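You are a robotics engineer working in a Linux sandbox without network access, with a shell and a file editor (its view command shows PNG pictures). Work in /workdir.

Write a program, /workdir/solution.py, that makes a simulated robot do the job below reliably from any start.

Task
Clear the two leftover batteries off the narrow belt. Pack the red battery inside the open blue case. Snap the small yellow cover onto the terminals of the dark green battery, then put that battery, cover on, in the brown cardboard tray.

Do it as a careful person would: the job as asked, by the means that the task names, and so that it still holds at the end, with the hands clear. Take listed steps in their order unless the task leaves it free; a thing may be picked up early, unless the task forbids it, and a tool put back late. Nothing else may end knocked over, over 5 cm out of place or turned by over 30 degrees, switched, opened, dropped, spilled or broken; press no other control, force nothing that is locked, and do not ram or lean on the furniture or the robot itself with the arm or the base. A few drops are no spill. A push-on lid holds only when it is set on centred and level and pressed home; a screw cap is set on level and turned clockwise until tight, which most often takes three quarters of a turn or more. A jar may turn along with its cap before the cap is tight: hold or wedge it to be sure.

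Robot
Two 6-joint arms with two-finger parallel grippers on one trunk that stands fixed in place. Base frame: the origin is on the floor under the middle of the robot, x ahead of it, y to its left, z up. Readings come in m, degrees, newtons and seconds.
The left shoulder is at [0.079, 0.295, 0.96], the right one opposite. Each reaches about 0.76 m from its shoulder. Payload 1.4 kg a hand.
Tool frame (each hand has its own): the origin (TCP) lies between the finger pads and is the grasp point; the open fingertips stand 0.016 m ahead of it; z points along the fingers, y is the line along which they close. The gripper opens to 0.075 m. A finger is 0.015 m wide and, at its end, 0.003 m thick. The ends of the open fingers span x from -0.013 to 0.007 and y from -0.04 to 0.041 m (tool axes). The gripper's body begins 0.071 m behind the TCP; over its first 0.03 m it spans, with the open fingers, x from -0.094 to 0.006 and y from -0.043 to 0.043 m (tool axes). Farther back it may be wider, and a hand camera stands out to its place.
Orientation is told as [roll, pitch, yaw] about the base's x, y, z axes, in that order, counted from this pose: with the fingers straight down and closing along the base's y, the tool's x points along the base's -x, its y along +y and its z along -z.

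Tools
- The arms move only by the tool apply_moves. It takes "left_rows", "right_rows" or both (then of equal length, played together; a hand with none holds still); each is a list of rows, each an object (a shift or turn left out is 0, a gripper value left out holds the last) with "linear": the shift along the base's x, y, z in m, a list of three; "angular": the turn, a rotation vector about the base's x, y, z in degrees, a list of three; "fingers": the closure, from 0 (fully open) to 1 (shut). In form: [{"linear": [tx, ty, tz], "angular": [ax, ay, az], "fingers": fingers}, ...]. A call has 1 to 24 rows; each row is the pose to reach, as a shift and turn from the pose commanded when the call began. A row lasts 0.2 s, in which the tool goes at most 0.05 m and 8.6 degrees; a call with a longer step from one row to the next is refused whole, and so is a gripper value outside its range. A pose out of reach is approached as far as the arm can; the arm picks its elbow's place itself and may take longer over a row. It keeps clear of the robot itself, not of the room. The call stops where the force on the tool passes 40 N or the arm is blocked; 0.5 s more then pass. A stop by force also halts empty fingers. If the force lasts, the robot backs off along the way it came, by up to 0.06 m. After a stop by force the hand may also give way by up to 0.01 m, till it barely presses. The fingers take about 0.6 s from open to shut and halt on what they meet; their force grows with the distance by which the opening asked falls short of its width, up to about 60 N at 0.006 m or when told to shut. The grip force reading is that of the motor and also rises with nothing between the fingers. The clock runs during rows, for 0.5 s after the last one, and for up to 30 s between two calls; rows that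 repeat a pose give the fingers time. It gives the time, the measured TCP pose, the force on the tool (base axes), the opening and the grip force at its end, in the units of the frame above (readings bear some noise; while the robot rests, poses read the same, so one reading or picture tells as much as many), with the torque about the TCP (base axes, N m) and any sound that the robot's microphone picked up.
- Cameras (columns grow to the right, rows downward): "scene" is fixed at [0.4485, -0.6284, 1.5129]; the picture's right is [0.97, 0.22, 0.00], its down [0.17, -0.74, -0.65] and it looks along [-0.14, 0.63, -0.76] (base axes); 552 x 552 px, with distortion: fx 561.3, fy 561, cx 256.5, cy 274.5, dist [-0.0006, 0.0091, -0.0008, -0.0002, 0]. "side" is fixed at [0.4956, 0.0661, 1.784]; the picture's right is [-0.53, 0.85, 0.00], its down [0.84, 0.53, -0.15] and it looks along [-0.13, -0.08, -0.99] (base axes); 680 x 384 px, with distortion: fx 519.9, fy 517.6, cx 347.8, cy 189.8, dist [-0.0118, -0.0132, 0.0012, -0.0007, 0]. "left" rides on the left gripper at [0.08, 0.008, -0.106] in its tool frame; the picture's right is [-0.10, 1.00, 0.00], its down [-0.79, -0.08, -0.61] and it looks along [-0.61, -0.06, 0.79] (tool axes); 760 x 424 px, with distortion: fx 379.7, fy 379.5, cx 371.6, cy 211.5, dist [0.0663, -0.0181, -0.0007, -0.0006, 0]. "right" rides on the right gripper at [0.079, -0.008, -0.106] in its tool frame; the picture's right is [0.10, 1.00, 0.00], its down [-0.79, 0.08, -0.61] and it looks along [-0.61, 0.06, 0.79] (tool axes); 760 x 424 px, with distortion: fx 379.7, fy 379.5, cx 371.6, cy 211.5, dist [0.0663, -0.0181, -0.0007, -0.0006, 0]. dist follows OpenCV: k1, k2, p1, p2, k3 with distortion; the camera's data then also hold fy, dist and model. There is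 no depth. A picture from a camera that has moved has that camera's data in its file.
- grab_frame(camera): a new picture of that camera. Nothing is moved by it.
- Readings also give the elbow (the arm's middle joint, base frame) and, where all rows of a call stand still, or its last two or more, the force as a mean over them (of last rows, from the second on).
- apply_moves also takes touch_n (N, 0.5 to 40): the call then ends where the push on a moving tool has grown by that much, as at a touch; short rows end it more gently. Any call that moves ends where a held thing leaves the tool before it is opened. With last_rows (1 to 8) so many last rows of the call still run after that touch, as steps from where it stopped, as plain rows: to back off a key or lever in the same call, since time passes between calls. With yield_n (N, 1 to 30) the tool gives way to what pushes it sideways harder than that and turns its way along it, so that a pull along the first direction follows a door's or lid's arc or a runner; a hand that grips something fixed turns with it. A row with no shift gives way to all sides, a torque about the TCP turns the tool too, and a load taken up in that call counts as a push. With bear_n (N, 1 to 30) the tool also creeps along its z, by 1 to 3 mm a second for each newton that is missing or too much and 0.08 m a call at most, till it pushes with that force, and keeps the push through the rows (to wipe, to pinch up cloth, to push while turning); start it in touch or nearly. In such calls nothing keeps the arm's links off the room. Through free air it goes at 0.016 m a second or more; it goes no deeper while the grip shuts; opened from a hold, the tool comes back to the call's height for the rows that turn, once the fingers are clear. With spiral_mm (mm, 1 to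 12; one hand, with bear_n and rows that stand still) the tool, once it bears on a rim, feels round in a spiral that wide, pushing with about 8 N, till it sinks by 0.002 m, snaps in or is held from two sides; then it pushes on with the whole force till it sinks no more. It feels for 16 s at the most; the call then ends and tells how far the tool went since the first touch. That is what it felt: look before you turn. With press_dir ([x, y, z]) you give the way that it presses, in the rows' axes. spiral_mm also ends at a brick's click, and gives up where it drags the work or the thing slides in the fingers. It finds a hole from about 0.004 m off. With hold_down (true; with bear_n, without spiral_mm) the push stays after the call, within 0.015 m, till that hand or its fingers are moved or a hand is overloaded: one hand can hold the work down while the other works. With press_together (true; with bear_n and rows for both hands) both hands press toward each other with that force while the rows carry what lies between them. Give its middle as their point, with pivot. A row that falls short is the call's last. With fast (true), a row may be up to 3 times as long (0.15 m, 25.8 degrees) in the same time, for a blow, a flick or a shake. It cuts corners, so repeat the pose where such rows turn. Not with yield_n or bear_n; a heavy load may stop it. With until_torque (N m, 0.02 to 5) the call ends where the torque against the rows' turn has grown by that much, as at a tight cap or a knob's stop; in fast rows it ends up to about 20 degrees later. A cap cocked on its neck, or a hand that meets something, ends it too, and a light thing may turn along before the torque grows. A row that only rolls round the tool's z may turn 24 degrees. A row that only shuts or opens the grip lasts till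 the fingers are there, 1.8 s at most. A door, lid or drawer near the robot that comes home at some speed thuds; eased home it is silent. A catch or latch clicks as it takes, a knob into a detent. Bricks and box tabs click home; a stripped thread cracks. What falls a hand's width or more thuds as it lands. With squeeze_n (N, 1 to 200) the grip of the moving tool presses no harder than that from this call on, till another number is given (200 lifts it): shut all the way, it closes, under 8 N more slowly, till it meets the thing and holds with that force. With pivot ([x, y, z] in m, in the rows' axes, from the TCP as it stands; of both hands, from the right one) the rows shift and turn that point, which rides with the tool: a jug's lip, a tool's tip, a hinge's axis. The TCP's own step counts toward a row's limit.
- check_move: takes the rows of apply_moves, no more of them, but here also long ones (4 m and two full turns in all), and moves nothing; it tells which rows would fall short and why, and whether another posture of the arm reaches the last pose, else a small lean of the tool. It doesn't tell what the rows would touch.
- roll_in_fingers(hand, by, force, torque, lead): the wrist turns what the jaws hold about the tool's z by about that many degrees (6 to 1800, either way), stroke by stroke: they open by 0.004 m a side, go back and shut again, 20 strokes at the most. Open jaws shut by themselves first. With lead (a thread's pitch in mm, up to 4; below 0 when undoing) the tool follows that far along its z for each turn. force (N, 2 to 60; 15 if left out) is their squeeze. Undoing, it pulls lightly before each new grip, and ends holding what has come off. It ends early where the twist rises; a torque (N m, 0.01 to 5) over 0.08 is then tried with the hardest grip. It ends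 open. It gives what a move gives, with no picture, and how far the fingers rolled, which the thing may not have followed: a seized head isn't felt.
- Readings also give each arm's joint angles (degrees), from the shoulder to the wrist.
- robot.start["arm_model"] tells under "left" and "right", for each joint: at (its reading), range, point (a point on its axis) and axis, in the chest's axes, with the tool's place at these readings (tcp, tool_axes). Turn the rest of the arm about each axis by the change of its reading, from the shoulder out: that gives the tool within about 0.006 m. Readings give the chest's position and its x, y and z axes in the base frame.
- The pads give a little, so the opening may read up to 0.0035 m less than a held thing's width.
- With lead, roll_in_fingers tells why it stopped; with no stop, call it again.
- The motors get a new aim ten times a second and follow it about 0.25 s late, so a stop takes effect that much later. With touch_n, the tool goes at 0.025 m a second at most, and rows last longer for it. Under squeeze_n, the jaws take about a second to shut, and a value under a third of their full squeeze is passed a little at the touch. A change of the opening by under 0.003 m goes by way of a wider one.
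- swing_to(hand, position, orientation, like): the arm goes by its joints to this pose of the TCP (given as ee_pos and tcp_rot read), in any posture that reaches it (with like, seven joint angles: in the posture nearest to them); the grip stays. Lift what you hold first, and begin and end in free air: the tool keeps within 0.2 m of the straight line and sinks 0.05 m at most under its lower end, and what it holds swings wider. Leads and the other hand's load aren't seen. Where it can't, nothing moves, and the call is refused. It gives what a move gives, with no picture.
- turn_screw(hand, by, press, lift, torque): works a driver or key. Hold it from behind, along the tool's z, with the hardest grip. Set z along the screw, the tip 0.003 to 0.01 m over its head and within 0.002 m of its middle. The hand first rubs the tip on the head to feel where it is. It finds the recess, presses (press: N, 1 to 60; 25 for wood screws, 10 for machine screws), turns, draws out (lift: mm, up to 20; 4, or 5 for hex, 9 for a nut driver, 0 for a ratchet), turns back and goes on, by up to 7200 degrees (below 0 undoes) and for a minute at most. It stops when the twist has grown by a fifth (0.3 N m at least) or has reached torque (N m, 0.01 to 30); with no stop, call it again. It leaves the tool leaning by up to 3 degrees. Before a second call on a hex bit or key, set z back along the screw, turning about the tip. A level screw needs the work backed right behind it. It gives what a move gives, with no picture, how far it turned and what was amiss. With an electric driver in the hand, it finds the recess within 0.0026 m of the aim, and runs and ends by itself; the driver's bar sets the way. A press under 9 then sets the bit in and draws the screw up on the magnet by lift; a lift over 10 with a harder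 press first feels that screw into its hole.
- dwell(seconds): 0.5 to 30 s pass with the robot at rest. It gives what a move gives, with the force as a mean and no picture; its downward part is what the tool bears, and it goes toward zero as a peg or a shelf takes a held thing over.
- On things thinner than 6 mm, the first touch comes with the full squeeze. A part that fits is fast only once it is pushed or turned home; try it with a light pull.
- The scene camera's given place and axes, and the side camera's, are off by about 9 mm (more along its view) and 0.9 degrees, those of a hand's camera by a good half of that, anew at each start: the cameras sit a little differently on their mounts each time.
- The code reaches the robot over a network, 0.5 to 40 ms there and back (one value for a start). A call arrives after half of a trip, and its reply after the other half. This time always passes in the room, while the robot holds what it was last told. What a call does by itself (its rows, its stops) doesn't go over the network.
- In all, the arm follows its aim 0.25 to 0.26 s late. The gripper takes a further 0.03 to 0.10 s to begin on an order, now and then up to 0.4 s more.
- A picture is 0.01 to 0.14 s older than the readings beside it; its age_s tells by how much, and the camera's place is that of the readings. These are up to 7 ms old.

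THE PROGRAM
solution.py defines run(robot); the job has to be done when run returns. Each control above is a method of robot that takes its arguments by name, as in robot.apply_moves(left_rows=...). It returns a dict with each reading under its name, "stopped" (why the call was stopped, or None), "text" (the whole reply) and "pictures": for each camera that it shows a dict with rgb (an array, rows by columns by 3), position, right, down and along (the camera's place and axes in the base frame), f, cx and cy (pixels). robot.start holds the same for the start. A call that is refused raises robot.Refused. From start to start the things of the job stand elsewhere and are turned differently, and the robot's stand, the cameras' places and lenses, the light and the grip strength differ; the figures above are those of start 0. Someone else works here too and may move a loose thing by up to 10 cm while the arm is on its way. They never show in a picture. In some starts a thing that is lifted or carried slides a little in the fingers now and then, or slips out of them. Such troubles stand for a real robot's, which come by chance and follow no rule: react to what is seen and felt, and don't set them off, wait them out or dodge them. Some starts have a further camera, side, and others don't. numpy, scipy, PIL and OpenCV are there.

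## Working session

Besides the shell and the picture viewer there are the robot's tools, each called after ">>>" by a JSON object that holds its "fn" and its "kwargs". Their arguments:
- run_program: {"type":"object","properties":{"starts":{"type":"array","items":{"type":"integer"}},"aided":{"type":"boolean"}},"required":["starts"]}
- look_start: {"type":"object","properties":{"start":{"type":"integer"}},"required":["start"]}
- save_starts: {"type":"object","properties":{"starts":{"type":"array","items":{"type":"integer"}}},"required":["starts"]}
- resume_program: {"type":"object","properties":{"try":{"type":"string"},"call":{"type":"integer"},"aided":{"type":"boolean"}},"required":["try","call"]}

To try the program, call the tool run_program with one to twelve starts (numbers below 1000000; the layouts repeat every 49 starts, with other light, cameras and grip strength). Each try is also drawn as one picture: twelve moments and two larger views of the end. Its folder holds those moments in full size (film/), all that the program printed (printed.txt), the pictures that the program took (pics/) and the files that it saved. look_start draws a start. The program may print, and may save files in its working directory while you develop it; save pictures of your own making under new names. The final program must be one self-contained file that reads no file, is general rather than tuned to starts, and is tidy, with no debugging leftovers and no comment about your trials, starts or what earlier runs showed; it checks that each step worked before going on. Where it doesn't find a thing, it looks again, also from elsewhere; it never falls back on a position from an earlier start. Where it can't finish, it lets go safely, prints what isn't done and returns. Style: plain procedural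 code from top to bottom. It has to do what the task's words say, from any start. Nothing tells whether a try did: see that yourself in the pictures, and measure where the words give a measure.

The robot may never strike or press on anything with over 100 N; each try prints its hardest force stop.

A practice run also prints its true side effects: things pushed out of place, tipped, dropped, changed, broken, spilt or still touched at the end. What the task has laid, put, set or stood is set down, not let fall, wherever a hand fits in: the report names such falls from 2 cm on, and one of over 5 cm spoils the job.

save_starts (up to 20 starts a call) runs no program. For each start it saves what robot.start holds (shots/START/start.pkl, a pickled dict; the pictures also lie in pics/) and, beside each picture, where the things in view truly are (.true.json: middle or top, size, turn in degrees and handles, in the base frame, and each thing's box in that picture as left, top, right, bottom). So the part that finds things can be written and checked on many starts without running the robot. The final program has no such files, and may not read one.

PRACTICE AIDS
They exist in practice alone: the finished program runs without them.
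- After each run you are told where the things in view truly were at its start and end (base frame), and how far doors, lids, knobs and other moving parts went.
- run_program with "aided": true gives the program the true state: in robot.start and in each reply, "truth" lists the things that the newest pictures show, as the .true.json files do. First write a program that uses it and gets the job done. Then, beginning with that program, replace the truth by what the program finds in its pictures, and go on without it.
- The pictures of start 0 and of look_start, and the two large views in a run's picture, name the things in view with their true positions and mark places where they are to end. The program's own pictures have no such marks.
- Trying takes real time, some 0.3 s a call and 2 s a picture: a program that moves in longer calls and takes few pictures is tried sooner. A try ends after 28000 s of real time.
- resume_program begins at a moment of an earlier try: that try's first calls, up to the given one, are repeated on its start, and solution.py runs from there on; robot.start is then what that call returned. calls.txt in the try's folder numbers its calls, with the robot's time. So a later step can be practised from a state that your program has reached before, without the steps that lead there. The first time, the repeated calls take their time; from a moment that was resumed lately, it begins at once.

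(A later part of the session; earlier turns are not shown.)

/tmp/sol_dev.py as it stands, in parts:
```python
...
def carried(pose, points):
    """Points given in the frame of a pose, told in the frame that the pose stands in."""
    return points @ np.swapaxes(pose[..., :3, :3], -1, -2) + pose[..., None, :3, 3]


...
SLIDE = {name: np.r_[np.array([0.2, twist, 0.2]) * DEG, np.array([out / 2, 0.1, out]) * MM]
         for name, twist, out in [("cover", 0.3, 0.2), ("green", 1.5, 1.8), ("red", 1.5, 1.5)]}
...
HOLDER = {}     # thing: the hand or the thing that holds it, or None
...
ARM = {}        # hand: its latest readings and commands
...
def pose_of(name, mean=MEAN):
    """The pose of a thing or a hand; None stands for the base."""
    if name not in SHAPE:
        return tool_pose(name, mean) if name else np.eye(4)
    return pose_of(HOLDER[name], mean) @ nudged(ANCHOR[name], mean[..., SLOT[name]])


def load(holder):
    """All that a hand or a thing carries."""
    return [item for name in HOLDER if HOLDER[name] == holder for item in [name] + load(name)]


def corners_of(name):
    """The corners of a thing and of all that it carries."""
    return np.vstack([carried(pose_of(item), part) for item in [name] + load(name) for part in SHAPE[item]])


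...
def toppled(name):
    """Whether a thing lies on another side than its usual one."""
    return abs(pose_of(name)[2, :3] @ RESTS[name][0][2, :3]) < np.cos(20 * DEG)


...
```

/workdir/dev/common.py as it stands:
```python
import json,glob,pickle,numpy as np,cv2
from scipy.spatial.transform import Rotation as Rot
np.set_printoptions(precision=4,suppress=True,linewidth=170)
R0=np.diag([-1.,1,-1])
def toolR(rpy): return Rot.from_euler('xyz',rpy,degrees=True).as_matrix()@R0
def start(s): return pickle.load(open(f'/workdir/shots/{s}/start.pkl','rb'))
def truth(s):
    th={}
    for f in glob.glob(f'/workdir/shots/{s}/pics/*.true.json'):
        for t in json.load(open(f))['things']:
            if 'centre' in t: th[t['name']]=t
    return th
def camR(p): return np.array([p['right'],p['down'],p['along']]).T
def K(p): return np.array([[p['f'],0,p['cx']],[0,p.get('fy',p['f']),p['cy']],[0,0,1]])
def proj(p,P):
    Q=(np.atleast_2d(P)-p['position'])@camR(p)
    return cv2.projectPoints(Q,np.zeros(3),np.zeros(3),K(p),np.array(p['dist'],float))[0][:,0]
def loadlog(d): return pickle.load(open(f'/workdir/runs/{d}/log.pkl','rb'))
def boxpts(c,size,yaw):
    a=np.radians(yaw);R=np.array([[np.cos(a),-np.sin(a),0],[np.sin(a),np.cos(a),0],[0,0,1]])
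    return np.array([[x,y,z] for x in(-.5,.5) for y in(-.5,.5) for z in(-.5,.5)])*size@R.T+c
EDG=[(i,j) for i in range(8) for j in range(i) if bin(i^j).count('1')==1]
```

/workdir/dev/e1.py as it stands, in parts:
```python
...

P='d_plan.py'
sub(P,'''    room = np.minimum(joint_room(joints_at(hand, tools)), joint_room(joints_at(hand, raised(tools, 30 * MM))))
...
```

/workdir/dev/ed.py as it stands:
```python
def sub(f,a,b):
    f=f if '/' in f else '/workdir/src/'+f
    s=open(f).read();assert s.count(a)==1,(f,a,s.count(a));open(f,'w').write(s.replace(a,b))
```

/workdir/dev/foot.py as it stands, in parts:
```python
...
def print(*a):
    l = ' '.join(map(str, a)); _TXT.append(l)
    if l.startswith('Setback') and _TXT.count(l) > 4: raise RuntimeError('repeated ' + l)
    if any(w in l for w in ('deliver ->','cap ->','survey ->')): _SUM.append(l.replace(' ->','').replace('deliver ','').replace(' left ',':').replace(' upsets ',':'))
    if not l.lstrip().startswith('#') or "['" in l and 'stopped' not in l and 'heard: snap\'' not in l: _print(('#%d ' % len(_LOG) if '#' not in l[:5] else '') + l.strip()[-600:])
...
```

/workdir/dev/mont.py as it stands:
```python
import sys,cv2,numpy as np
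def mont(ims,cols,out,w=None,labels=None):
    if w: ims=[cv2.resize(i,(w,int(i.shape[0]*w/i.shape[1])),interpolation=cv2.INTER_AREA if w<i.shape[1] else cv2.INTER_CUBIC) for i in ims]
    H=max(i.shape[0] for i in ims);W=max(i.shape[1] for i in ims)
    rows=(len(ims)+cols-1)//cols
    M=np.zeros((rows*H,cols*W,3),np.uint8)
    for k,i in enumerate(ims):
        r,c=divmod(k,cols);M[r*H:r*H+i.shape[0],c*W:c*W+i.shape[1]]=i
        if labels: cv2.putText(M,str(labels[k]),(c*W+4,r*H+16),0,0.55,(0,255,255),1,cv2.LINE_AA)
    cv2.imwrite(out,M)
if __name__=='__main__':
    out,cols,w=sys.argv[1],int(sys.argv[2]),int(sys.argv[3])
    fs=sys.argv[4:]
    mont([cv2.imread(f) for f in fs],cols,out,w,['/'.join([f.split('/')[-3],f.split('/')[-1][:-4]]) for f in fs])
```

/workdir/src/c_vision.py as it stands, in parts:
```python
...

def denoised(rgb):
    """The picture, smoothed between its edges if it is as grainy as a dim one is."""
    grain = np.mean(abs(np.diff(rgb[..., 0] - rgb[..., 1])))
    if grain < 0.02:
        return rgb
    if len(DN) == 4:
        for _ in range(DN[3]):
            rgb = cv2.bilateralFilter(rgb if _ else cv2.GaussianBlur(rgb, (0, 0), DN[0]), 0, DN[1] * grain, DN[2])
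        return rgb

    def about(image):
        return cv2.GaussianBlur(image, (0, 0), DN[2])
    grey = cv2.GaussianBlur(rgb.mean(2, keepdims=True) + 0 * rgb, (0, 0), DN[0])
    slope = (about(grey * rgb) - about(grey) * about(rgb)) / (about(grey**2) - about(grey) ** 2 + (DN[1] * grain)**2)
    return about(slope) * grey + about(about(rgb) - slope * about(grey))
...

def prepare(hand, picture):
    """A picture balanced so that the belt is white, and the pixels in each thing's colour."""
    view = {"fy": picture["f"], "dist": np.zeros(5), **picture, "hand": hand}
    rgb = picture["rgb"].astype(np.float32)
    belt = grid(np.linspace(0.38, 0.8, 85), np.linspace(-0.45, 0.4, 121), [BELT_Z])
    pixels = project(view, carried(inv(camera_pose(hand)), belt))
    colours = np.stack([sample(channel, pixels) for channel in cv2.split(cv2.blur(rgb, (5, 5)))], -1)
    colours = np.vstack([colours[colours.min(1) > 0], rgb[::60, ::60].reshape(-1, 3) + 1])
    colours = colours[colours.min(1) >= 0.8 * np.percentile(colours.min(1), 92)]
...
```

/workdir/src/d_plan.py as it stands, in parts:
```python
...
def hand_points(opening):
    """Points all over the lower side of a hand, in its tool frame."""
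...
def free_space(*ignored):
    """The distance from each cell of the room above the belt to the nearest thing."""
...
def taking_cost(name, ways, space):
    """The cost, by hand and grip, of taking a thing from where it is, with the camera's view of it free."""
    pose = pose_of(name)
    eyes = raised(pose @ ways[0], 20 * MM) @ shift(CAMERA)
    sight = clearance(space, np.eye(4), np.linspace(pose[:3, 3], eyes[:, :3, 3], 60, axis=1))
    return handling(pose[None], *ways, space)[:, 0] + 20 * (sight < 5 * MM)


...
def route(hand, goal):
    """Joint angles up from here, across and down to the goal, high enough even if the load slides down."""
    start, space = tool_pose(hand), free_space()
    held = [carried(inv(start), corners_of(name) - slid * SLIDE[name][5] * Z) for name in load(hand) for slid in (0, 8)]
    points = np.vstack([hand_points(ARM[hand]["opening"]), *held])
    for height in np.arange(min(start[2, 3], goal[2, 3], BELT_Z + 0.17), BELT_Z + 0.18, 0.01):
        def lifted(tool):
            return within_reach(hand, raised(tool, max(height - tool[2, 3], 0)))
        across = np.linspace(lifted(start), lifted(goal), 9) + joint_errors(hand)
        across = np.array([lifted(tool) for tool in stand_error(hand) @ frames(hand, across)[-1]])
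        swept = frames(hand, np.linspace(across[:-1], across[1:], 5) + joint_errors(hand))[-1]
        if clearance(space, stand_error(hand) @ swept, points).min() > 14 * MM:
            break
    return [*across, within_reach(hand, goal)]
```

```bash
cd /workdir; cat src/f_job.py; cat dev/hook.py dev/foot.py dev/lib.py; cat dev/cam.py
```

```text
# ---------------------------------------------------------------- looking about

def look(robot, hand):
    return examine(hand, robot.grab_frame(camera=hand)["pictures"][hand])


def look_at(robot, point, swing=0.0):
    """Look at a point of the belt, from a side that is swung this far off the arm's direction."""
    hand = max(HANDS, key=lambda hand: len(load(hand)) + SHOULDER[hand][1] * point[1])
    heading = np.arctan2(point[1] - SHOULDER[hand][1], point[0] - SHOULDER[hand][0]) + swing
    place = np.r_[point[:2], BELT_Z + 0.155] - 0.11 * turn(Z, heading)[:3, 0]
    if joint_room(within_reach(hand, hand_at(place, heading))) >= 0:
        travel(robot, hand, hand_at(place, heading))
        if not load(hand):
            set_fingers(robot, hand, FULL_OPENING)
        look(robot, hand)


def survey(robot):
    """Look along the belt with both hands, taking little for granted."""
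    FOUND.clear()
    UPSETS.clear()
    for hand in HANDS:
        loosen((hand, "offset"), ARM_DOUBT["offset"])
    for y in (-0.08, -0.28, 0.26, 0.06):
        look_at(robot, (belt_middle(), y))


def find(robot, *names):
    """Look for things that are not found: first where they were, then all along the belt."""
    for name in names:
        views = [(pose_of(name)[:2, 3], swing) for swing in (0, 50, -50)] if name in ANCHOR else []
        for x, swing in [(0.48, 0), (0.58, 30), (0.42, -30), (0.68, 0)]:
            views += [((x, y), swing) for y in (0.35, 0.2, 0.05, -0.05, -0.2, -0.38)]
        for point, swing in views:
            if name not in FOUND:
                look_at(robot, point, swing * DEG)
        if name not in FOUND:
            raise Setback(f"the {WORDS[name]} is nowhere to be seen")


def check(robot, hand, *names):
    """Look at things that should be right in front of the hand; returns whether none of them is gone."""
    view = look(robot, hand)
    FOUND.difference_update(name for name in set(names) - view["seen"] if not hidden(view, name))
    return FOUND.issuperset(names)


def confirm(robot, hand, name):
    """Look at a thing that the hand has just left. Unless it shows there, it has to be found again."""
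    FOUND.difference_update({name, *load(name)} - look(robot, hand)["seen"])


def is_over(hand, goal):
    miss = difference(goal, tool_pose(hand))
    return norm(miss[3:5]) < 9 * MM and norm(miss[:3]) < 9 * DEG


def at_home(name):
    """Whether a battery is known to lie on the floor of its container."""
    if not FOUND.issuperset([name, HOME[name]]) or HOLDER[name]:
        return False
    corners = corners_of(name)
    half, floor = INSIDE[HOME[name]]
    within = abs(carried(inv(pose_of(HOME[name])), corners)[:, :2]) < half + 3 * MM
    return within.all() and corners[:, 2].min() < BELT_Z + floor + 5 * MM


# ---------------------------------------------------------------- taking and leaving

def grasp(robot, name, ways, goals):
    """Take hold of a thing in a way that suits one of its goals; returns the hand."""
    planned = pose_of(name)
    for _ in range(5):
        cost, hand, grip, width = best_grip(name, ways, *goals())
        if cost == np.inf:
            raise Setback(f"no hand gets at the {WORDS[name]}")
        hover = raised(pose_of(name) @ grip, 40 * MM)
        if is_over(hand, hover) and abs(tool_pose(hand)[2, 3] - hover[2, 3]) < 15 * MM:
            break
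        travel(robot, hand, hover)
        if not check(robot, hand, name) or norm(difference(pose_of(name), planned)[3:]) > 25 * MM:
            raise Setback(f"the {WORDS[name]} is not where it was")
        if abs(pose_of(name)[2, :3] @ planned[2, :3]) < np.cos(20 * DEG):
            raise Setback(f"the {WORDS[name]} lies on another side than it seemed to")
    else:
        raise Setback(f"the {hand} hand does not settle over the {WORDS[name]}")
    by_rib, tall = ways is rib_grips, abs(pose_of(name)[2, 2]) > 0.9
    set_fingers(robot, hand, 9 * MM if by_rib else width + GAPE)
    for height in np.multiply((19, 10) if by_rib else (26, 0) if tall else (16, 0), MM):
        lower_to(robot, hand, raised(pose_of(name) @ grip, height), 1.2 * MM + height / 20)
        if not check(robot, hand, name) and height or not is_over(hand, pose_of(name) @ grip):
            raise Setback(f"the {WORDS[name]} has moved")
    if by_rib:
        lower_to(robot, hand, raised(pose_of(name) @ grip, 8 * MM), MM)
        touch_down(robot, hand, pose_of(name) @ grip)
    elif borne(hand):
        press(robot, hand, 0)
    set_fingers(robot, hand, 0)
    if not max(width - 4 * MM, 0.8 * MM) < ARM[hand]["opening"] < 1.08 * width + 2 * MM:
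        set_fingers(robot, hand, max(width, ARM[hand]["opening"]) + GAPE)
        FOUND.discard(name)
        raise Setback(f"the fingers have missed the {WORDS[name]}")
    held = inv(tool_pose(hand)) @ pose_of(name)
    across = held[:3, :3] @ np.rint(held[1, :3])
    held = nudged(held, np.r_[np.cross(across, Y), -held[1, 3] * Y])
    believe(name, tool_pose(hand) @ held, spread(0.6, 1, 1, 0.4), hand)
    press(robot, hand, 0)
    return hand


def feel_load(hand):
    if ARM[hand]["opening"] < 0.8 * MM:
        raise Setback(f"the {WORDS[load(hand)[0]]} has slipped out")


def bearing(hand, name, pose):
    """The tool's pose at which the held thing has this one."""
    return pose @ inv(pose_of(name)) @ tool_pose(hand)


def carry(robot, hand, name, goals, landmark):
    """Lift a held thing and bring it over the best of its goals, which may go by a landmark; returns that goal."""
    lift(robot, hand, 22 * MM)
    feel_load(hand)
    look(robot, hand)
    looked = False
    for _ in range(6):
        find(robot, landmark)
        goal = best_goal(hand, name, *goals(), free_space(*{landmark} - set(INSIDE)))
        on_belt = goal[2, 3] < resting(name, goal, BELT_Z + MM)[2, 3]
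        height = 20 * MM if on_belt else HOVER[landmark]
        if looked and is_over(hand, bearing(hand, name, goal)):
            return goal
        travel(robot, hand, bearing(hand, name, raised(goal, height)))
        feel_load(hand)
        looked = check(robot, hand, *[] if on_belt else [landmark])
    raise Setback(f"the {WORDS[landmark]} is never where it was")


def put(robot, hand, name, goals, landmark):
    """Set a held thing down at one of its goals, draw back and see where it stands."""
    goal = carry(robot, hand, name, goals, landmark)
    lower_to(robot, hand, bearing(hand, name, raised(goal, 12 * MM)), 2.5 * MM)
    look(robot, hand)
    lower_to(robot, hand, bearing(hand, name, raised(goal, 5 * MM)), 2 * MM)
    touch_down(robot, hand, bearing(hand, name, goal))
    feel_load(hand)
    if landmark in INSIDE and pose_of(name)[2, 3] - goal[2, 3] > 16 * MM:
        raise Setback(f"something is in the way of the {WORDS[name]}")
    press(robot, hand, 0)
    set_fingers(robot, hand, ARM[hand]["opening"] + LET_GO[name])
    believe(name, nudged(goal, difference(pose_of(name), goal) * [0, 0, 1, 1, 1, 0]), spread(1, 3, 2, 0.7))
    FALLEN.discard(name)
    lift(robot, hand, 45 * MM)
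    confirm(robot, hand, name)


def move(robot, name, goals, landmark):
    """Bring a thing to one of its goals or, where no hand reaches both ends well, a stage nearer."""
    direct = best_grip(name, body_grips, *goals())[0]
    if direct > DETOUR + goals()[1].min() + 1:
        poses, costs = belt_spots(name, levelled(name))
        stages = cheapest(poses, DETOUR + costs + onward_cost(name, poses, *goals()))
        if best_grip(name, body_grips, *stages)[0] < direct:
            goals, landmark = lambda: stages, name
    put(robot, grasp(robot, name, body_grips, goals), name, goals, landmark)


def set_right(robot, name):
    """Set a thing down on its usual side, at a handy place on the belt."""
    upward = RESTS[name][0][2, :3]
    for _ in range(3):
        rest = levelled(name, upward, SAFE_LEAN[name] * toppled(name))
        poses, costs = belt_spots(name, rest)
        if name == "cover":
            settled = resting(name, poses @ inv(rest) @ levelled(name, upward), BELT_Z)
            costs += 2 * handling(settled, *rib_grips(name, rest), free_space(name)).min((0, 2))
        move(robot, name, lambda: (poses, costs), name)
        FOUND.discard(name)
        find(robot, name)
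        if not toppled(name):
            return


def snap_on(robot):
    """Take the cover by its rib and press it onto the green battery till it snaps."""
    def goals():
        return seats(pose_of("green")), np.full(2, np.inf if toppled("green") else 0)

    def seat():
        return min(goals()[0], key=lambda pose: norm(difference(pose, pose_of("cover"))))
    hand = grasp(robot, "cover", rib_grips, goals)
    offsets = [0, 1.8 * MM, -1.8 * MM]      # along the cover, where the camera judges least well
    for _ in range(6):
        if snapped() or not offsets:
            break
        carry(robot, hand, "cover", goals, "green")
        for height in (20 * MM, 10 * MM):
            lower_to(robot, hand, bearing(hand, "cover", raised(seat(), height)), 1.5 * MM)
            if not check(robot, hand, "green") or not is_over(hand, bearing(hand, "cover", seat())):
                break
        else:
            home = bearing(hand, "cover", seat() @ shift(offsets.pop(0) * X))
            lower_to(robot, hand, raised(home, 5 * MM), 0.7 * MM)
            touch_down(robot, hand, home)
            for force in (4, 8, 0):
                press(robot, hand, force)
            loosen("green", spread(0.5, 3, 2, 0))
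    if not snapped():
        raise Setback("the cover does not snap on")
    set_fingers(robot, hand, 32 * MM)
    believe("cover", seat(), SEAT_DOUBT, "green")
    lift(robot, hand, 25 * MM)
    confirm(robot, hand, "green")


# ---------------------------------------------------------------- the job

def deliver(robot, name):
    """One go at putting a battery in its container. One that has fallen in is laid down afresh, if it can be."""
    fallen = name in FALLEN
    if at_home(name) or name == "red":
        FALLEN.discard(name)
    if fallen and name == "red" and toppled(name):
        set_right(robot, name)
    move(robot, name, lambda: berths(name, levelled(name)), HOME[name])


def cap(robot, name):
    """One go at capping the battery, or at setting things out for that."""
    if toppled(name):
        return set_right(robot, name)
    space = free_space("cover", HOLDER["cover"])
    by_rib, by_sides = (taking_cost("cover", ways("cover", pose_of("cover")), space) for ways in (rib_grips, body_grips))
    if toppled("cover") or by_rib.min() > by_sides.min() + 1.2:
        return set_right(robot, "cover")
    here = capping_cost(pose_of(name), HOLDER["cover"])[0]
    if here > 3 and not load(name):
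        poses, costs = belt_spots(name, UPRIGHT)
        poses, costs = cheapest(poses, costs + capping_cost(poses, name))
        if costs[0] + 2.5 < here:
            costs += np.minimum(onward_cost(name, poses, *berths(name, UPRIGHT)), DETOUR)
            return move(robot, name, lambda: (poses, costs), name)
    snap_on(robot)


def free_hands(robot):
    """Draw back after a setback, and set down on the belt whatever is still held."""
    take_readings(robot.dwell(seconds=0.5))
    for hand in HANDS:
        for name in load(hand)[:1]:
            if ARM[hand]["opening"] < 0.8 * MM:
                believe(name, resting(name, pose_of(name), BELT_Z), standing_doubt(name))
                FOUND.difference_update([name] + load(name))
                FALLEN.add(name)
        if tool_pose(hand)[2, 3] < BELT_Z + 0.11:
            press(robot, hand, 0)
            lift(robot, hand, 10 * MM if load(hand) else 45 * MM)
        if ARM[hand]["stopped"]:
            renew_aim(robot, hand)
        for name in load(hand)[:1]:
            put(robot, hand, name, lambda: belt_spots(name, levelled(name)), name)


def undone():
    """The steps that are still to do, in their order."""
    steps = [(at_home("red") and "red" not in FALLEN, deliver, "red", "the red battery is not packed in the case"),
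             (capped() and "cover" in FOUND, cap, "green", "the cover is not on the green battery"),
             (at_home("green") and "green" not in FALLEN, deliver, "green", "the green battery is not in the tray")]
    return [step for done, *step in steps if not done]


def run(robot):
    begin(robot.start)
    for hand in HANDS:
        examine(hand, robot.start["pictures"][hand])
    surveyed, troubled = False, False
    for _ in range(20):
        try:
            if troubled:
                free_hands(robot)
            troubled = False
            if len(UPSETS) > 2 or not surveyed:
                survey(robot)
                surveyed = True
            find(robot, *SHAPE)
            if not undone():
                break
            step, name, _ = undone()[0]
            step(robot, name)
            UPSETS.clear()
        except (Setback, robot.Refused) as setback:
            print("Setback:", setback)
            UPSETS.append(setback)
            troubled = True
    for _ in range(3):
        try:
            if troubled:
                free_hands(robot)
            for hand in HANDS:
                park(robot, hand)
            break
        except (Setback, robot.Refused) as setback:
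            print("Setback:", setback)
            troubled = True
    for _, _, words in undone():
        print("Not done:", words)


# ==== development hooks ====
_NOTE = {}
class _Lim(float):
    __array_ufunc__ = None
    def __lt__(s, o): _NOTE['s'] = float(o); return float(s) < float(o)
_fuse = fuse
def fuse(hand, name, sighting, limit):
    ok = _fuse(hand, name, sighting, _Lim(limit))
    _NOTE[name] = '%.0f/%.0f s%.0f%s' % (sighting['score'] * 100, sighting['shown'] * 100, _NOTE.get('s', -9), ' NEW' if limit > 1e9 else ' REFUSED' if not ok else '*' if 'guess' in sighting else '')
    return ok
_forget = forget
def forget(key, doubt):
    if key[1:] == ('play',): _NOTE.clear(); _NOTE['loose'] = doubt[0] > 0.05 * DEG
    _forget(key, doubt)
def _line(v):
    return ('LOOSE ' if _NOTE['loose'] else '') + ' '.join('%s %s' % (n[:3], _NOTE.get(n, 'colour')) for n in SHAPE if n in _NOTE or n in v['seen'])


# ==== development logging ====
import pickle as _pk, time as _tm, traceback as _tb
np.set_printoptions(precision=1, suppress=True, linewidth=200)
_MAXPICS = 85; _LOG = []; _TXT = []; _SUM = []; _print = print
def print(*a):
    l = ' '.join(map(str, a)); _TXT.append(l)
    if l.startswith('Setback') and _TXT.count(l) > 4: raise RuntimeError('repeated ' + l)
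    if any(w in l for w in ('deliver ->','cap ->','survey ->')): _SUM.append(l.replace(' ->','').replace('deliver ','').replace(' left ',':').replace(' upsets ',':'))
    if not l.lstrip().startswith('#') or "['" in l and 'stopped' not in l and 'heard: snap\'' not in l: _print(('#%d ' % len(_LOG) if '#' not in l[:5] else '') + l.strip()[-600:])
class _Tap:
    def __init__(s, r): s.r = r; s.start = r.start; s.Refused = r.Refused; s.truth = {}; s.last = r.start
    def __getattr__(s, n):
        def f(**k):
            if sum(x[0] == 'grab_frame' for x in _LOG) > _MAXPICS: raise RuntimeError('picture budget')
            o = getattr(s.r, n)(**k)
            if n == 'grab_frame':
                s.truth = {t['name']: t for t in o.get('truth') or [] if 'centre' in t}
                _LOG.append((n, k, dict(o, pictures={c: {a: b for a, b in p.items() if a != 'rgb'} for c, p in o['pictures'].items()}), _pk.dumps((snapshot(), ARM, FOUND, np.int16(CLUTTER), CLICKS, FALLEN))))
            else:
                s.last = o; _LOG.append((n, k, dict(o), {h: ARM[h]['aim'].copy() for h in ARM}))
                extra = [l for l in o['text'].split('\n') if not l.startswith(('left_', 'right_', 'time', 'chest', 'right joints allow', 'left joints allow'))]
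                if extra: print('   #%d' % len(_LOG), extra)
            return o
        return f
_examine = examine
def examine(hand, picture):
    c0 = tool_pose(hand); v = _examine(hand, picture)
    print('   #%d' % len(_LOG), hand[0], difference(tool_pose(hand), c0)[3:] * 1e3, _line(v))
    return v
_N={'cover':'terminal cover','green':'used battery','red':'block battery','case':'battery case','tray':'shipping tray'}
def _p(T): return '(%.3f %.3f %.3f h%.0f t%.0f)'%(*T[:3,3],np.degrees(np.arctan2(-T[0,1],T[1,1])),-np.degrees(np.arcsin(T[2,0])))
def _wrap(n,before=None,after=None):
    g=globals()[n]
    def f(*a,**k):
        if before: print('#%d'%len(_LOG),n,before(*a,**k))
        r=g(*a,**k)
        if after: print('#%d'%len(_LOG),n,'->',after(r,*a,**k))
        return r
    globals()[n]=f
_wrap('best_grip',after=lambda r,name,*a:'%s %.1f %s w%.0f %s'%(name,r[0],r[1],r[3]*1e3,_p(pose_of(name)@r[2])))
_wrap('best_goal',after=lambda r,hand,name,*a:_p(bearing(hand,name,r)))
_m=lambda r,robot,hand,goal,*a:'%s tilt %.1f lag %.1f Fz %s'%(difference(tool_pose(hand),goal)[3:]*1e3,norm(difference(tool_pose(hand),goal)[:3])/DEG,(ARM[hand]['aim']-ARM[hand]['joints'])[1]/DEG,robot.last[hand+'_ft_force'][2])
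_wrap('lower_to',after=_m);_wrap('touch_down',after=_m)
_wrap('grasp',after=lambda r,robot,name,*a:'opening %.1f'%(ARM[r]['opening']*1e3))
_wrap('deliver',after=lambda r,robot,name:'%s left %d'%(name,len(undone())));_wrap('cap',after=lambda r,*a:'left %d'%len(undone()));_wrap('survey',after=lambda r,*a:'upsets %d'%len(UPSETS))
_run = run
def run(robot):
    t = _tm.process_time()
    try: _run(_Tap(robot))
    except Exception as e: print(' < '.join('%s:%d' % (f.name, f.lineno) for f in _tb.extract_tb(e.__traceback__)[::-1] if f.name != 'f'), repr(e))
    _print(*_SUM, '| calls', len(_LOG), 'pics', sum(x[0] == 'grab_frame' for x in _LOG), 'cpu %.0f' % (_tm.process_time() - t))
    if 'offline' not in robot.start: _pk.dump((dict(robot.start), _LOG), open('log.pkl', 'wb'))
    open('trace.txt', 'w').write('\n'.join(_TXT) + '\n')
import sys,types,glob,time
from common import *
from mont import mont
def build(files=None):
    return ''.join(open(f).read() for f in sorted(glob.glob('/workdir/src/[a-z]_*.py')) if files is None or f.split('/')[-1][0] in files)
def module(files=None):
    src=build(files)+open('/workdir/dev/hook.py').read();open('/tmp/sol_dev.py','w').write(src)
    global _S
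    m=_S=types.ModuleType('sol');exec(compile(src,'/tmp/sol_dev.py','exec'),m.__dict__);return m
NAMES={'terminal cover':'cover','used battery':'green','block battery':'red','battery case':'case','shipping tray':'tray'}
def draw(S,view,im,P):
    for n in S.ANCHOR:
        T=S.expected(view['hand'],n)[0]
        if n!='gap' and T[2,3]>.03:
            for part in S.SHAPE[n]:
                h=cv2.convexHull(S.project(view,S.carried(T,part)).astype(np.float32))[:,0]
                cv2.polylines(im,[np.array([P(a) for a in h],np.int32)],True,(0,255,0) if n in view['seen'] else (255,0,255),1,cv2.LINE_AA,4)
    return im
def overlay(S,view,rgb,z=1,box=True):
    im=cv2.resize(np.ascontiguousarray(rgb[:,:,::-1]),None,fx=z,fy=z,interpolation=cv2.INTER_CUBIC)
    return draw(S,view,im,lambda a:tuple(int(x) for x in np.clip(((a+.5)*z-.5)*16,-1e6,1e6)))
def line(view): return _S._line(view)
def zoom(S,view,rgb,n,r=None,out=300):
    if n not in S.ANCHOR: return None
    T=S.expected(view['hand'],n)[0];u=S.project(view,T[:3,3])
    if not(0<u[0]<760 and 0<u[1]<424) or T[2,3]<.04: return None
    r=r or (.02 if n=='cover' else .036)*380/T[2,3];z=out/2/r
    A=np.array([[z,0,out/2-z*u[0]],[0,z,out/2-z*u[1]]]);im=cv2.warpAffine(np.ascontiguousarray(rgb[:,:,::-1]),A,(out,out),flags=cv2.INTER_CUBIC)
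    return draw(S,view,im,lambda a:tuple(int(x) for x in np.clip((A@np.r_[a,1])*16,-1e6,1e6)))
def rundir(d): return sorted(glob.glob('/workdir/runs/'+(d if '_' in d else '*_start'+d)))[-1]
def pictures(d):
    """yields (call number, camera, picture, reply, state) of a logged run"""
    d=rundir(d);st,L=pickle.load(open(d+'/log.pkl','rb'))
    fs=[f for f in sorted(glob.glob(d+'/pics/*.png'),key=lambda f:int(f.split('/')[-1].split('_')[0])) if not f.split('/')[-1].startswith('000_')]
    G=[(k+1,x) for k,x in enumerate(L) if x[0]=='grab_frame']
    fs=fs[len(fs)-len(G):]
    for f,(k,x) in zip(fs,G):
        c=x[1]['camera'];assert c in f
        yield k,c,(lambda f=f,x=x,c=c:dict(x[2]['pictures'][c],rgb=cv2.imread(f)[:,:,::-1].copy())),x[2],x[3]
def setstate(S,state):
    known,arm,*more=pickle.loads(state);S.restore(known);S.FOUND.clear();S.FOUND.update(more[0] if more else known[2]);S.CLUTTER[:]=more[1] if more else 0;S.ARM.clear();S.ARM.update(arm);S.CLICKS[:]=more[2] if len(more)>2 else ['snap']*(S.HOLDER.get('cover')=='green')
    S.FALLEN.clear();S.FALLEN.update(more[3] if len(more)>3 else [])
# brightness and grain of the hand cameras at all known starts
from lib import *
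import os
def stats(rgb):
    g=rgb.astype(np.float32);w=np.percentile(g.min(2),90);d=g[...,0]-g[...,1];n=1.48*np.mean(np.sort(abs(d-cv2.blur(d,(5,5))).ravel())[:int(d.size*.9)])
    return w,n/w,(rgb.min(2)>=254).mean()
R={}
for f in glob.glob('/workdir/shots/*/pics/*_left.png')+glob.glob('/workdir/shots/*/pics/*_right.png')+glob.glob('/workdir/runs/*/pics/000_left.png')+glob.glob('/workdir/runs/*/pics/000_right.png'):
    s=int(f.split('/')[3].split('start')[-1]);c=f.split('_')[-1][0]
    if (s,c) not in R: R[s,c]=stats(cv2.imread(f))
print(len(R))
for i,rev in ((0,0),(0,1),(1,1),(2,1)): print(*['%d%s:%.0f/%.3f/%.2f'%(*k,*v) for k,v in sorted(R.items(),key=lambda x:x[1][i],reverse=bool(rev))[:9]])
print(np.median(list(R.values()),0))
```

```bash
cd /workdir/dev; cp -r ../src ../src_backup6; cat > g1.py <<'E'
from lib import *
R={}
for f in glob.glob('/workdir/shots/*/pics/*_left.png')+glob.glob('/workdir/shots/*/pics/*_right.png')+glob.glob('/workdir/runs/*/pics/000_left.png')+glob.glob('/workdir/runs/*/pics/000_right.png'):
    s=int(f.split('/')[3].split('start')[-1]);c=f.split('_')[-1][0]
    if (s,c) not in R:
        g=cv2.imread(f)[:,:,::-1].astype(np.float32);w=np.percentile(cv2.blur(g,(5,5)).min(2),90)
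        R[s,c]=(np.mean(abs(np.diff(g[...,0]-g[...,1])))/w,w)
print(len(R),*['%d%s:%.4f/%.0f'%(*k,*v) for k,v in sorted(R.items(),key=lambda x:-x[1][0])[:16]])
print(np.percentile([v[0] for v in R.values()],[10,50,90]))
E
OMP_NUM_THREADS=1 timeout 300 python3 g1.py; cat ed.py
```

```text
188 130l:0.0709/17 126l:0.0137/103 62l:0.0123/108 23l:0.0104/140 118l:0.0101/138 157l:0.0100/139 13r:0.0100/144 155l:0.0099/146 162r:0.0097/130 10l:0.0096/121 120r:0.0095/125 62r:0.0095/139 164l:0.0093/148 101l:0.0093/154 14l:0.0091/152 38l:0.0088/149
[0.0035 0.0052 0.0085]
def sub(f,a,b):
    f=f if '/' in f else '/workdir/src/'+f
    s=open(f).read();assert s.count(a)==1,(f,a,s.count(a));open(f,'w').write(s.replace(a,b))
```

```bash
cd /workdir/dev; python3 - <<'E'
from ed import sub
s=open('../src/c_vision.py').read()
a=s.index('def denoised');b=s.index('def prepare')
s=s[:a]+'''def denoised(rgb):
    """The picture, smoothed between its edges if it is as grainy as a dim one is."""
    grain = np.mean(abs(np.diff(rgb[..., 0] - rgb[..., 1])))
    if grain > 0.025:
        rgb = cv2.GaussianBlur(rgb, (0, 0), 0.5)
        for _ in range(2):
            rgb = cv2.bilateralFilter(rgb, 0, 3 * grain, 5)
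    return rgb


'''+s[b:]
open('../src/c_vision.py','w').write(s)
sub('f_job.py','''    space = free_space("cover", HOLDER["cover"])
    by_rib, by_sides = (taking_cost("cover", ways("cover", pose_of("cover")), space) for ways in (rib_grips, body_grips))
    if toppled("cover") or by_rib.min() > by_sides.min() + 1.2:
''','''    cover, space = pose_of("cover"), free_space("cover", HOLDER["cover"])
    by_rib, by_sides = (taking_cost("cover", ways("cover", cover), space).min() for ways in (rib_grips, body_grips))
    if toppled("cover") or by_rib > by_sides + 1.2:
''')
sub('d_plan.py','''    held = [carried(inv(start), corners_of(name) - slid * SLIDE[name][5] * Z) for name in load(hand) for slid in (0, 8)]
    points = np.vstack([hand_points(ARM[hand]["opening"]), *held])
''','''    held = [corners_of(name) - slid * SLIDE[name][5] * Z for name in load(hand) for slid in (0, 8)]
    points = np.vstack([hand_points(ARM[hand]["opening"])] + [carried(inv(start), corners) for corners in held])
''')
E
awk 'length>120{print FILENAME": "FNR}' ../src/*.py; python3 mk.py hook.py foot.py
```

```text
1529 lines
unused ['_N']
```

>>> {"fn": "run_program", "kwargs": {"starts": [130]}}

```text
start 130: the program ran to its end; ended at 355 s after 255 calls; force stops 0; side effects: none; picture: runs/030_start130/film.png
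truly, at the start (base frame, m): block battery middle [0.459, 0.051, 0.744], turned -149.0 degrees; blue battery case top [0.496, 0.358, 0.738], turned -165.0 degrees; used battery middle [0.422, 0.146, 0.759], turned 100.0 degrees; shipping tray top [0.447, -0.222, 0.74], turned 99.0 degrees; terminal cover middle [0.42, -0.05, 0.741], turned -90.0 degrees; shipping tray middle [0.447, -0.222, 0.771], turned 99.0 degrees; tape measure middle [0.566, 0.15, 0.768], turned -90.0 degrees; battery case middle [0.496, 0.358, 0.748], turned -165.0 degrees
truly, at the end (base frame, m): block battery middle [0.495, 0.356, 0.748], turned -77.0 degrees; blue battery case top [0.496, 0.358, 0.738], turned -165.0 degrees; used battery middle [0.444, -0.22, 0.764], turned -3.0 degrees; shipping tray top [0.447, -0.222, 0.74], turned 99.0 degrees; terminal cover middle [0.444, -0.22, 0.791], turned 177.0 degrees; shipping tray middle [0.447, -0.222, 0.771], turned 99.0 degrees; battery case middle [0.496, 0.358, 0.748], turned -165.0 degrees; tape measure middle [0.566, 0.15, 0.768], turned -90.0 degrees
truly, parts that move: infeed start button slides from 0 (shut) to 3 (open) mm: -0 at the start, -0 to -0 on the way, -0 at the end; infeed mode selector turns from -35 (shut) to 35 (open) degrees: -35 at the start, -35 to -35 on the way, -35 at the end; infeed emergency stop slides from 0 (shut) to 6 (open) mm: 0 at the start, 0 to 0 on the way, 0 at the end; infeed main switch turns from 0 (shut) to 90 (open) degrees: 90 at the start, 90 to 90 on the way, 90 at the end
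#56 Setback: the cover has moved
#72 Setback: the cover has moved
#85 Setback: the cover has moved
#109 Setback: the cover is not where it was
#10 survey:0 #45 red:2 #99 survey:1 #219 cap:1 #254 green:0 | calls 255 pics 56 cpu 53
```

>>> {"fn": "save_starts", "kwargs": {"starts": [196,197,198,199,200,201,202,203,204,205,206,207,208,209,210,211,212,213,214,215]}}

```text
shots/196: start.pkl, pics/000_scene.true.json, pics/000_right.true.json, pics/000_left.true.json, pics/000_side.true.json
shots/197: start.pkl, pics/000_scene.true.json, pics/000_right.true.json, pics/000_left.true.json, pics/000_side.true.json
shots/198: start.pkl, pics/000_scene.true.json, pics/000_right.true.json, pics/000_left.true.json, pics/000_side.true.json
shots/199: start.pkl, pics/000_scene.true.json, pics/000_right.true.json, pics/000_left.true.json, pics/000_side.true.json
shots/200: start.pkl, pics/000_scene.true.json, pics/000_right.true.json, pics/000_left.true.json, pics/000_side.true.json
shots/201: start.pkl, pics/000_scene.true.json, pics/000_right.true.json, pics/000_left.true.json, pics/000_side.true.json
shots/202: start.pkl, pics/000_scene.true.json, pics/000_right.true.json, pics/000_left.true.json, pics/000_side.true.json
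shots/203: start.pkl, pics/000_scene.true.json, pics/000_right.true.json, pics/000_left.true.json, pics/000_side.true.json
shots/204: start.pkl, pics/000_scene.true.json, pics/000_right.true.json, pics/000_left.true.json, pics/000_side.true.json
shots/205: start.pkl, pics/000_scene.true.json, pics/000_right.true.json, pics/000_left.true.json, pics/000_side.true.json
shots/206: start.pkl, pics/000_scene.true.json, pics/000_right.true.json, pics/000_left.true.json, pics/000_side.true.json
shots/207: start.pkl, pics/000_scene.true.json, pics/000_right.true.json, pics/000_left.true.json, pics/000_side.true.json
shots/208: start.pkl, pics/000_scene.true.json, pics/000_right.true.json, pics/000_left.true.json, pics/000_side.true.json
shots/209: start.pkl, pics/000_scene.true.json, pics/000_right.true.json, pics/000_left.true.json, pics/000_side.true.json
shots/210: start.pkl, pics/000_scene.true.json, pics/000_right.true.json, pics/000_left.true.json, pics/000_side.true.json
shots/211: start.pkl, pics/000_scene.true.json, pics/000_right.true.json, pics/000_left.true.json, pics/000_side.true.json
shots/212: start.pkl, pics/000_scene.true.json, pics/000_right.true.json, pics/000_left.true.json, pics/000_side.true.json
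shots/213: start.pkl, pics/000_scene.true.json, pics/000_right.true.json, pics/000_left.true.json, pics/000_side.true.json
shots/214: start.pkl, pics/000_scene.true.json, pics/000_right.true.json, pics/000_left.true.json, pics/000_side.true.json
shots/215: start.pkl, pics/000_scene.true.json, pics/000_right.true.json, pics/000_left.true.json, pics/000_side.true.json
```

```bash
cd /workdir/dev; OMP_NUM_THREADS=1 timeout 300 python3 g1.py; timeout 200 python3 cam.py; cut -c1-170 ../runs/030_start130/trace.txt | sed -n 1,140p
```

```text
228 130l:0.0709/17 126l:0.0137/103 62l:0.0123/108 23l:0.0104/140 118l:0.0101/138 157l:0.0100/139 13r:0.0100/144 155l:0.0099/146 209l:0.0099/138 162r:0.0097/130 204l:0.0097/141 10l:0.0096/121 120r:0.0095/125 203l:0.0095/139 62r:0.0095/139 199l:0.0094/118
[0.0035 0.0051 0.0086]
228
130l:17/0.069/0.00 162l:99/0.008/0.00 126l:107/0.014/0.00 62l:110/0.013/0.00 128l:114/0.008/0.00 28l:117/0.005/0.00 211l:121/0.007/0.00 148l:121/0.005/0.00 199l:122/0.010/0.00
0r:204/0.003/0.01 17r:199/0.006/0.00 25r:196/0.006/0.00 25l:195/0.003/0.00 32l:192/0.008/0.00 33r:191/0.003/0.00 30r:190/0.006/0.00 17l:189/0.005/0.00 112r:189/0.003/0.00
130l:17/0.069/0.00 126l:107/0.014/0.00 62l:110/0.013/0.00 23l:140/0.011/0.00 118l:138/0.011/0.00 157l:139/0.010/0.00 155l:147/0.010/0.00 13r:145/0.010/0.00 209l:139/0.010/0.00
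0r:204/0.003/0.01 103r:188/0.004/0.01 153r:186/0.004/0.01 159r:166/0.004/0.01 33r:191/0.003/0.00 99r:187/0.005/0.00 14r:175/0.005/0.00 116r:188/0.004/0.00 127r:177/0.009/0.00
[155.5      0.0053   0.    ]
   #0 l [ 5.3  6.4 10.1] cas 76/79 s1 NEW gap 62/49 s1 NEW cov 79/100 s1 NEW
   #0 r [2.8 7.5 1.6] tra 97/81 s1 NEW cas 94/100 s3 gap 97/41 s0 gre 76/100 s0 NEW cov 70/100 s2 red 85/69 s0 NEW
   #3 r [ 0.3  0.2 -1.2] tra 81/48 s0 NEW gap 100/24 s0 NEW cov 79/100 s0 NEW
   #5 r [-6.7 -3.8 -0.3] tra 80/82 s0 gap 89/22 s0 cov 83/100 s1 red 86/82 s0 NEW
   #8 l [-9.2 -5.6 -6.7] gap 80/38 s0 cov 63/100 s10 red 42/46 s0
   #10 l [ 3.8 -1.4 -7.1] tra 52/36 s2 gap 88/42 s1 gre 55/83 s1 NEW red 75/100 s0
#10 survey -> upsets 0
   #12 l [-0.5  3.3  1. ] cas 71/100 s1 NEW gap 57/26 s2 gre 70/87 s4
#12 best_grip -> red 5.3 left w45 (0.463 0.046 0.756 h29 t10)
#12 best_grip -> red 5.3 left w45 (0.463 0.046 0.756 h29 t10)
   #14 l [ 3.3  4.7 -3.2] gap 71/29 s1 gre 46/100 s3 red 68/100 s4
#14 best_grip -> red 4.8 left w45 (0.467 0.046 0.755 h29 t10)
   #16 l [ 0.   0.9 -0.2] gap 63/32 s0 gre 57/100 s3 red 75/100 s0
#16 best_grip -> red 4.5 left w45 (0.467 0.046 0.755 h29 t10)
#20 lower_to -> [-0.4 -0.4  0.6] tilt 0.2 lag 1.0 Fz 0.9
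   #21 l [ 0.7 -0.2  0. ] gap 74/32 s0 gre 60/100 s1 red 72/100 s1
#24 lower_to -> [-0.4 -0.5  1.1] tilt 0.3 lag 0.5 Fz 1.8
   #25 l [ 0.3  0.1 -0.2] gap 64/26 s0 gre 57/100 s1 red 65/100 s0
#27 grasp -> opening 47.9
   #29 l [ 0.1 -0.1  0.4] gap 81/25 s0 gre 46/100 s1 red 66/82 s2
#29 best_goal -> (0.508 0.347 0.756 h104 t10)
   #31 l [ 0.3 -1.6 -0.1] LOOSE cas 87/79 s1 red colour
#31 best_goal -> (0.507 0.347 0.756 h103 t10)
#33 lower_to -> [-1.7 -0.6 -0.4] tilt 0.6 lag 0.3 Fz 0.5
   #34 l [ 0.1 -0.3 -0.4] LOOSE cas 74/85 s1 red colour
#35 lower_to -> [-0.9 -0.5  0.5] tilt 0.6 lag 0.2 Fz 0.1
#41 touch_down -> [ 0.4 -0.   1.9] tilt 0.4 lag 1.4 Fz 3.6
   #45 l [-0.8 -0.   0.4] cas 90/92 s3 red colour
#45 deliver -> red left 2
#45 best_grip -> cover 1.7 left w3 (0.427 -0.050 0.758 h-90 t20)
   #48 l [0.7 2.4 0.4] gap 95/24 s1 cov 48/85 s12
#48 best_grip -> cover 0.9 left w3 (0.428 -0.052 0.757 h-90 t20)
#51 lower_to -> [-1.5  1.  -0.2] tilt 0.3 lag 0.8 Fz 0.4
   #52 l [-0.1 -1.6  1.3] gap 75/29 s1 cov 54/100 s6
#55 lower_to -> [-1.3  0.  -0.5] tilt 0.4 lag 0.7 Fz 2.0
   #56 l [-0.1  0.6 -0.5] gap 94/21 s0
Setback: the cover has moved
   #62 r [-1.5 -1.4  0.6] tra 75/28 s2 cov 80/100 s0 NEW
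#62 best_grip -> cover 1.6 left w3 (0.428 -0.053 0.758 h-91 t20)
   #65 l [-0.6 -0.9  0.2] gap 58/37 s0 cov 67/98 s7
#65 best_grip -> cover 0.7 left w3 (0.426 -0.051 0.757 h-90 t20)
#67 lower_to -> [-1.9  0.   0.2] tilt 0.3 lag 0.8 Fz 1.4
   #68 l [-0.2  0.5 -0.2] gap 95/23 s0 cov 58/87 s0
#71 lower_to -> [ 0.6 -0.9  1.1] tilt 0.2 lag 0.7 Fz 1.2
   #72 l [ 0.2 -0.1  0.2] gap 67/32 s0
Setback: the cover has moved
   #78 r [ 0.1 -0.   0.2] tra 72/28 s0 cov 79/100 s0 NEW
#78 best_grip -> cover 1.5 left w3 (0.426 -0.051 0.758 h-90 t20)
   #81 l [-0.2 -0.4 -0.4] gap 67/32 s0 cov 69/95 s2
#81 best_grip -> cover 0.8 left w3 (0.426 -0.051 0.758 h-90 t20)
#84 lower_to -> [-0.4 -0.4  0.9] tilt 0.3 lag 0.8 Fz 2.0
   #85 l [-0.   0.1 -0. ] gap 64/33 s0
Setback: the cover has moved
   #91 r [ 3.8  0.2 -0.2] tra 61/51 s-0 NEW gap 100/27 s-0 NEW cov 81/100 s0 NEW
   #93 r [-3.9  2.9 -0.2] LOOSE tra 84/80 s0 NEW gap 82/21 s0 cov 83/100 s0
   #97 l [-1.1 -3.9  0.4] cas 89/53 s0 NEW gap 82/42 s0
   #99 l [ 1.7  3.8 -0.2] gap 93/51 s0
#99 survey -> upsets 1
   #101 l [ 0.  -1.5  0.5] cas 79/100 s1 gap 75/35 s0 red 58/100 s0 NEW
   #103 l [-0.  -1.1 -2.3] gap 71/42 s1 cov 82/100 s3
   #105 l [-0.4  0.5 -0.2] gap 84/23 s0
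   #107 l [2.9 6.9 1.4] cas 88/100 s6 gap 85/32 s0 gre 61/100 s0 NEW red 52/100 s0
#107 best_grip -> cover 1.5 left w3 (0.429 -0.048 0.758 h-90 t20)
   #109 l [0.4 0.4 0.2] gap 100/20 s0
Setback: the cover is not where it was
   #115 r [ 1. -1.  0.] tra 74/30 s0 cov 80/100 s0 NEW
#115 best_grip -> cover 1.5 left w3 (0.430 -0.047 0.758 h-90 t20)
   #118 l [-1.1 -1.6  1.3] gap 100/20 s0 cov 60/89 s1
#118 best_grip -> cover 0.8 left w3 (0.430 -0.048 0.757 h-90 t20)
#121 lower_to -> [-1.3  1.4 -0.6] tilt 0.3 lag 0.9 Fz 1.4
   #122 l [ 0.5  0.6 -0.3] gap 70/32 s0 cov 64/87 s1
#123 lower_to -> [ 1.  -0.   1.2] tilt 0.2 lag 0.7 Fz 0.4
   #124 l [ 0.4 -0.1  0.3] gap 85/24 s0 cov 42/60 s1
#129 lower_to -> [ 0.7  0.2 -0.2] tilt 0.2 lag 0.7 Fz 0.6
#136 touch_down -> [-1.2  2.7 -0.5] tilt 0.8 lag 1.5 Fz 4.5
#138 grasp -> opening 1.8
   #140 l [-0.4 -0.1 -0.2] gap 85/24 s0 cov 45/42 s0
#140 best_goal -> (0.430 0.151 0.803 h-79 t19)
   #142 l [ 0.7  0.3 -0.2] gap 82/40 s0 gre 76/100 s2 cov 50/51 s0
#142 best_goal -> (0.430 0.151 0.803 h-79 t19)
#146 lower_to -> [0.2 0.1 0.3] tilt 0.3 lag 0.7 Fz 0.9
   #147 l [ 0.1 -0.1 -0.2] LOOSE gap 81/37 s0 gre 66/86 s0
#151 lower_to -> [-0.2  0.1 -0.8] tilt 0.6 lag 0.8 Fz 0.9
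   #152 l [-0.  -1.5  0.1] LOOSE gap 75/39 s0 gre 54/75 s1 cov 41/51 s0
#158 lower_to -> [-0.2  0.6 -0.2] tilt 1.5 lag 0.6 Fz 0.5
#162 touch_down -> [-0.7  0.6  2.5] tilt 1.7 lag 1.4 Fz 4.4
   #167 l [-0.1  1.5 -0. ] gap 79/40 s0 gre 41/88 s0 cov 53/47 s0
#167 best_goal -> (0.430 0.151 0.803 h-80 t19)
   #169 l [ 0.2 -0.1  0.1] gap 79/40 s0 gre colour cov 45/45 s1
#169 best_goal -> (0.430 0.151 0.803 h-80 t19)
#171 lower_to -> [-0.2 -0.6  1.2] tilt 0.3 lag 0.5 Fz 1.1
   #172 l [-0.1  0.  -0.1] gap 81/39 s0 gre 46/88 s0 cov 60/51 s0
#174 lower_to -> [ 0.2 -0.5  1.3] tilt 0.5 lag 0.5 Fz 0.9
   #175 l [ 0.1 -0.   0.1] LOOSE gap 79/40 s0 gre colour
#181 lower_to -> [0.1 0.1 0.5] tilt 1.0 lag 0.4 Fz 0.7
#187 touch_down -> [-0.1  0.1  1.7] tilt 1.3 lag 1.3 Fz 5.1
   #192 l [0.2 0.2 0. ] LOOSE gap 81/39 s0 gre 56/88 s0
#192 best_goal -> (0.430 0.151 0.803 h-80 t19)
   #194 l [-0.2  2.   0.1] LOOSE gap 82/40 s0 gre 57/100 s4
#194 best_goal -> (0.431 0.150 0.803 h-80 t19)
#197 lower_to -> [-1.1 -0.3 -0.7] tilt 0.3 lag 0.4 Fz 0.4
   #198 l [ 0.1 -2.1 -0.1] gap 81/39 s0 gre 45/98 s1 cov 46/35 s9
#201 lower_to -> [-0.  -0.1  1.4] tilt 3.0 lag 0.6 Fz 0.9
   #202 l [-0.1 -1.4  0.1] LOOSE gap 76/40 s0 gre 52/75 s1 cov 54/50 s18
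#206 lower_to -> [-0.4  0.1  0.3] tilt 3.3 lag 0.5 Fz 0.0
   #210 ['heard: snap']
#213 touch_down -> [ 1.3 -0.1  0.8] tilt 2.8 lag 1.4 Fz 5.7
   #219 l [-0.   1.5 -0.1] gap 68/27 s0 gre colour cov colour
#219 cap -> left 1
#219 best_grip -> green 3.9 right w17 (0.432 0.141 0.771 h100 t35)
#219 best_grip -> green 3.9 right w17 (0.432 0.141 0.771 h100 t35)
   #222 r [ 1.2 -4.1  0.6] cas 53/62 s5 gap 89/23 s0 gre 83/79 s2 cov colour
#222 best_grip -> green 3.0 right w17 (0.434 0.140 0.771 h99 t35)
#225 lower_to -> [-0.1 -1.2 -0.7] tilt 1.3 lag 0.5 Fz -0.3
   #226 r [ 0.5 -0.4  0.1] cas 54/72 s1 gap 89/23 s0 gre 85/79 s0 cov colour red 74/40 s1
#230 lower_to -> [-1.   0.3  0.6] tilt 0.3 lag 0.1 Fz 0.6
   #231 r [-1.3 -1.4  0.4] cas 57/59 s0 gap 75/24 s0 gre 88/93 s4 cov colour
#233 grasp -> opening 16.4
   #235 r [ 0.1 -0.2 -0.1] cas 49/83 s1 gap 75/24 s0 gre 92/54 s1 cov colour red 73/38 s0
#235 best_goal -> (0.451 -0.222 0.775 h3 t35)
   #238 r [1.8 3.9 1.2] tra 91/39 s3 gap 84/23 s1 gre 86/54 s0 cov colour
#238 best_goal -> (0.449 -0.221 0.775 h-3 t35)
#240 lower_to -> [-1.5 -1.5  1.9] tilt 0.3 lag 0.5 Fz 1.7
   #241 r [-0.1 -0.7 -1.1] LOOSE tra 97/30 s0 gre colour cov colour
#245 lower_to -> [0.9 0.4 0.1] tilt 0.4 lag 0.2 Fz 0.8
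#250 touch_down -> [-2.5 -0.6 -0.2] tilt 0.7 lag 1.4 Fz 5.4
   #254 r [0.3 0.4 0.6] tra 94/37 s0 gre 94/54 s0 cov colour
#254 deliver -> green left 0
```

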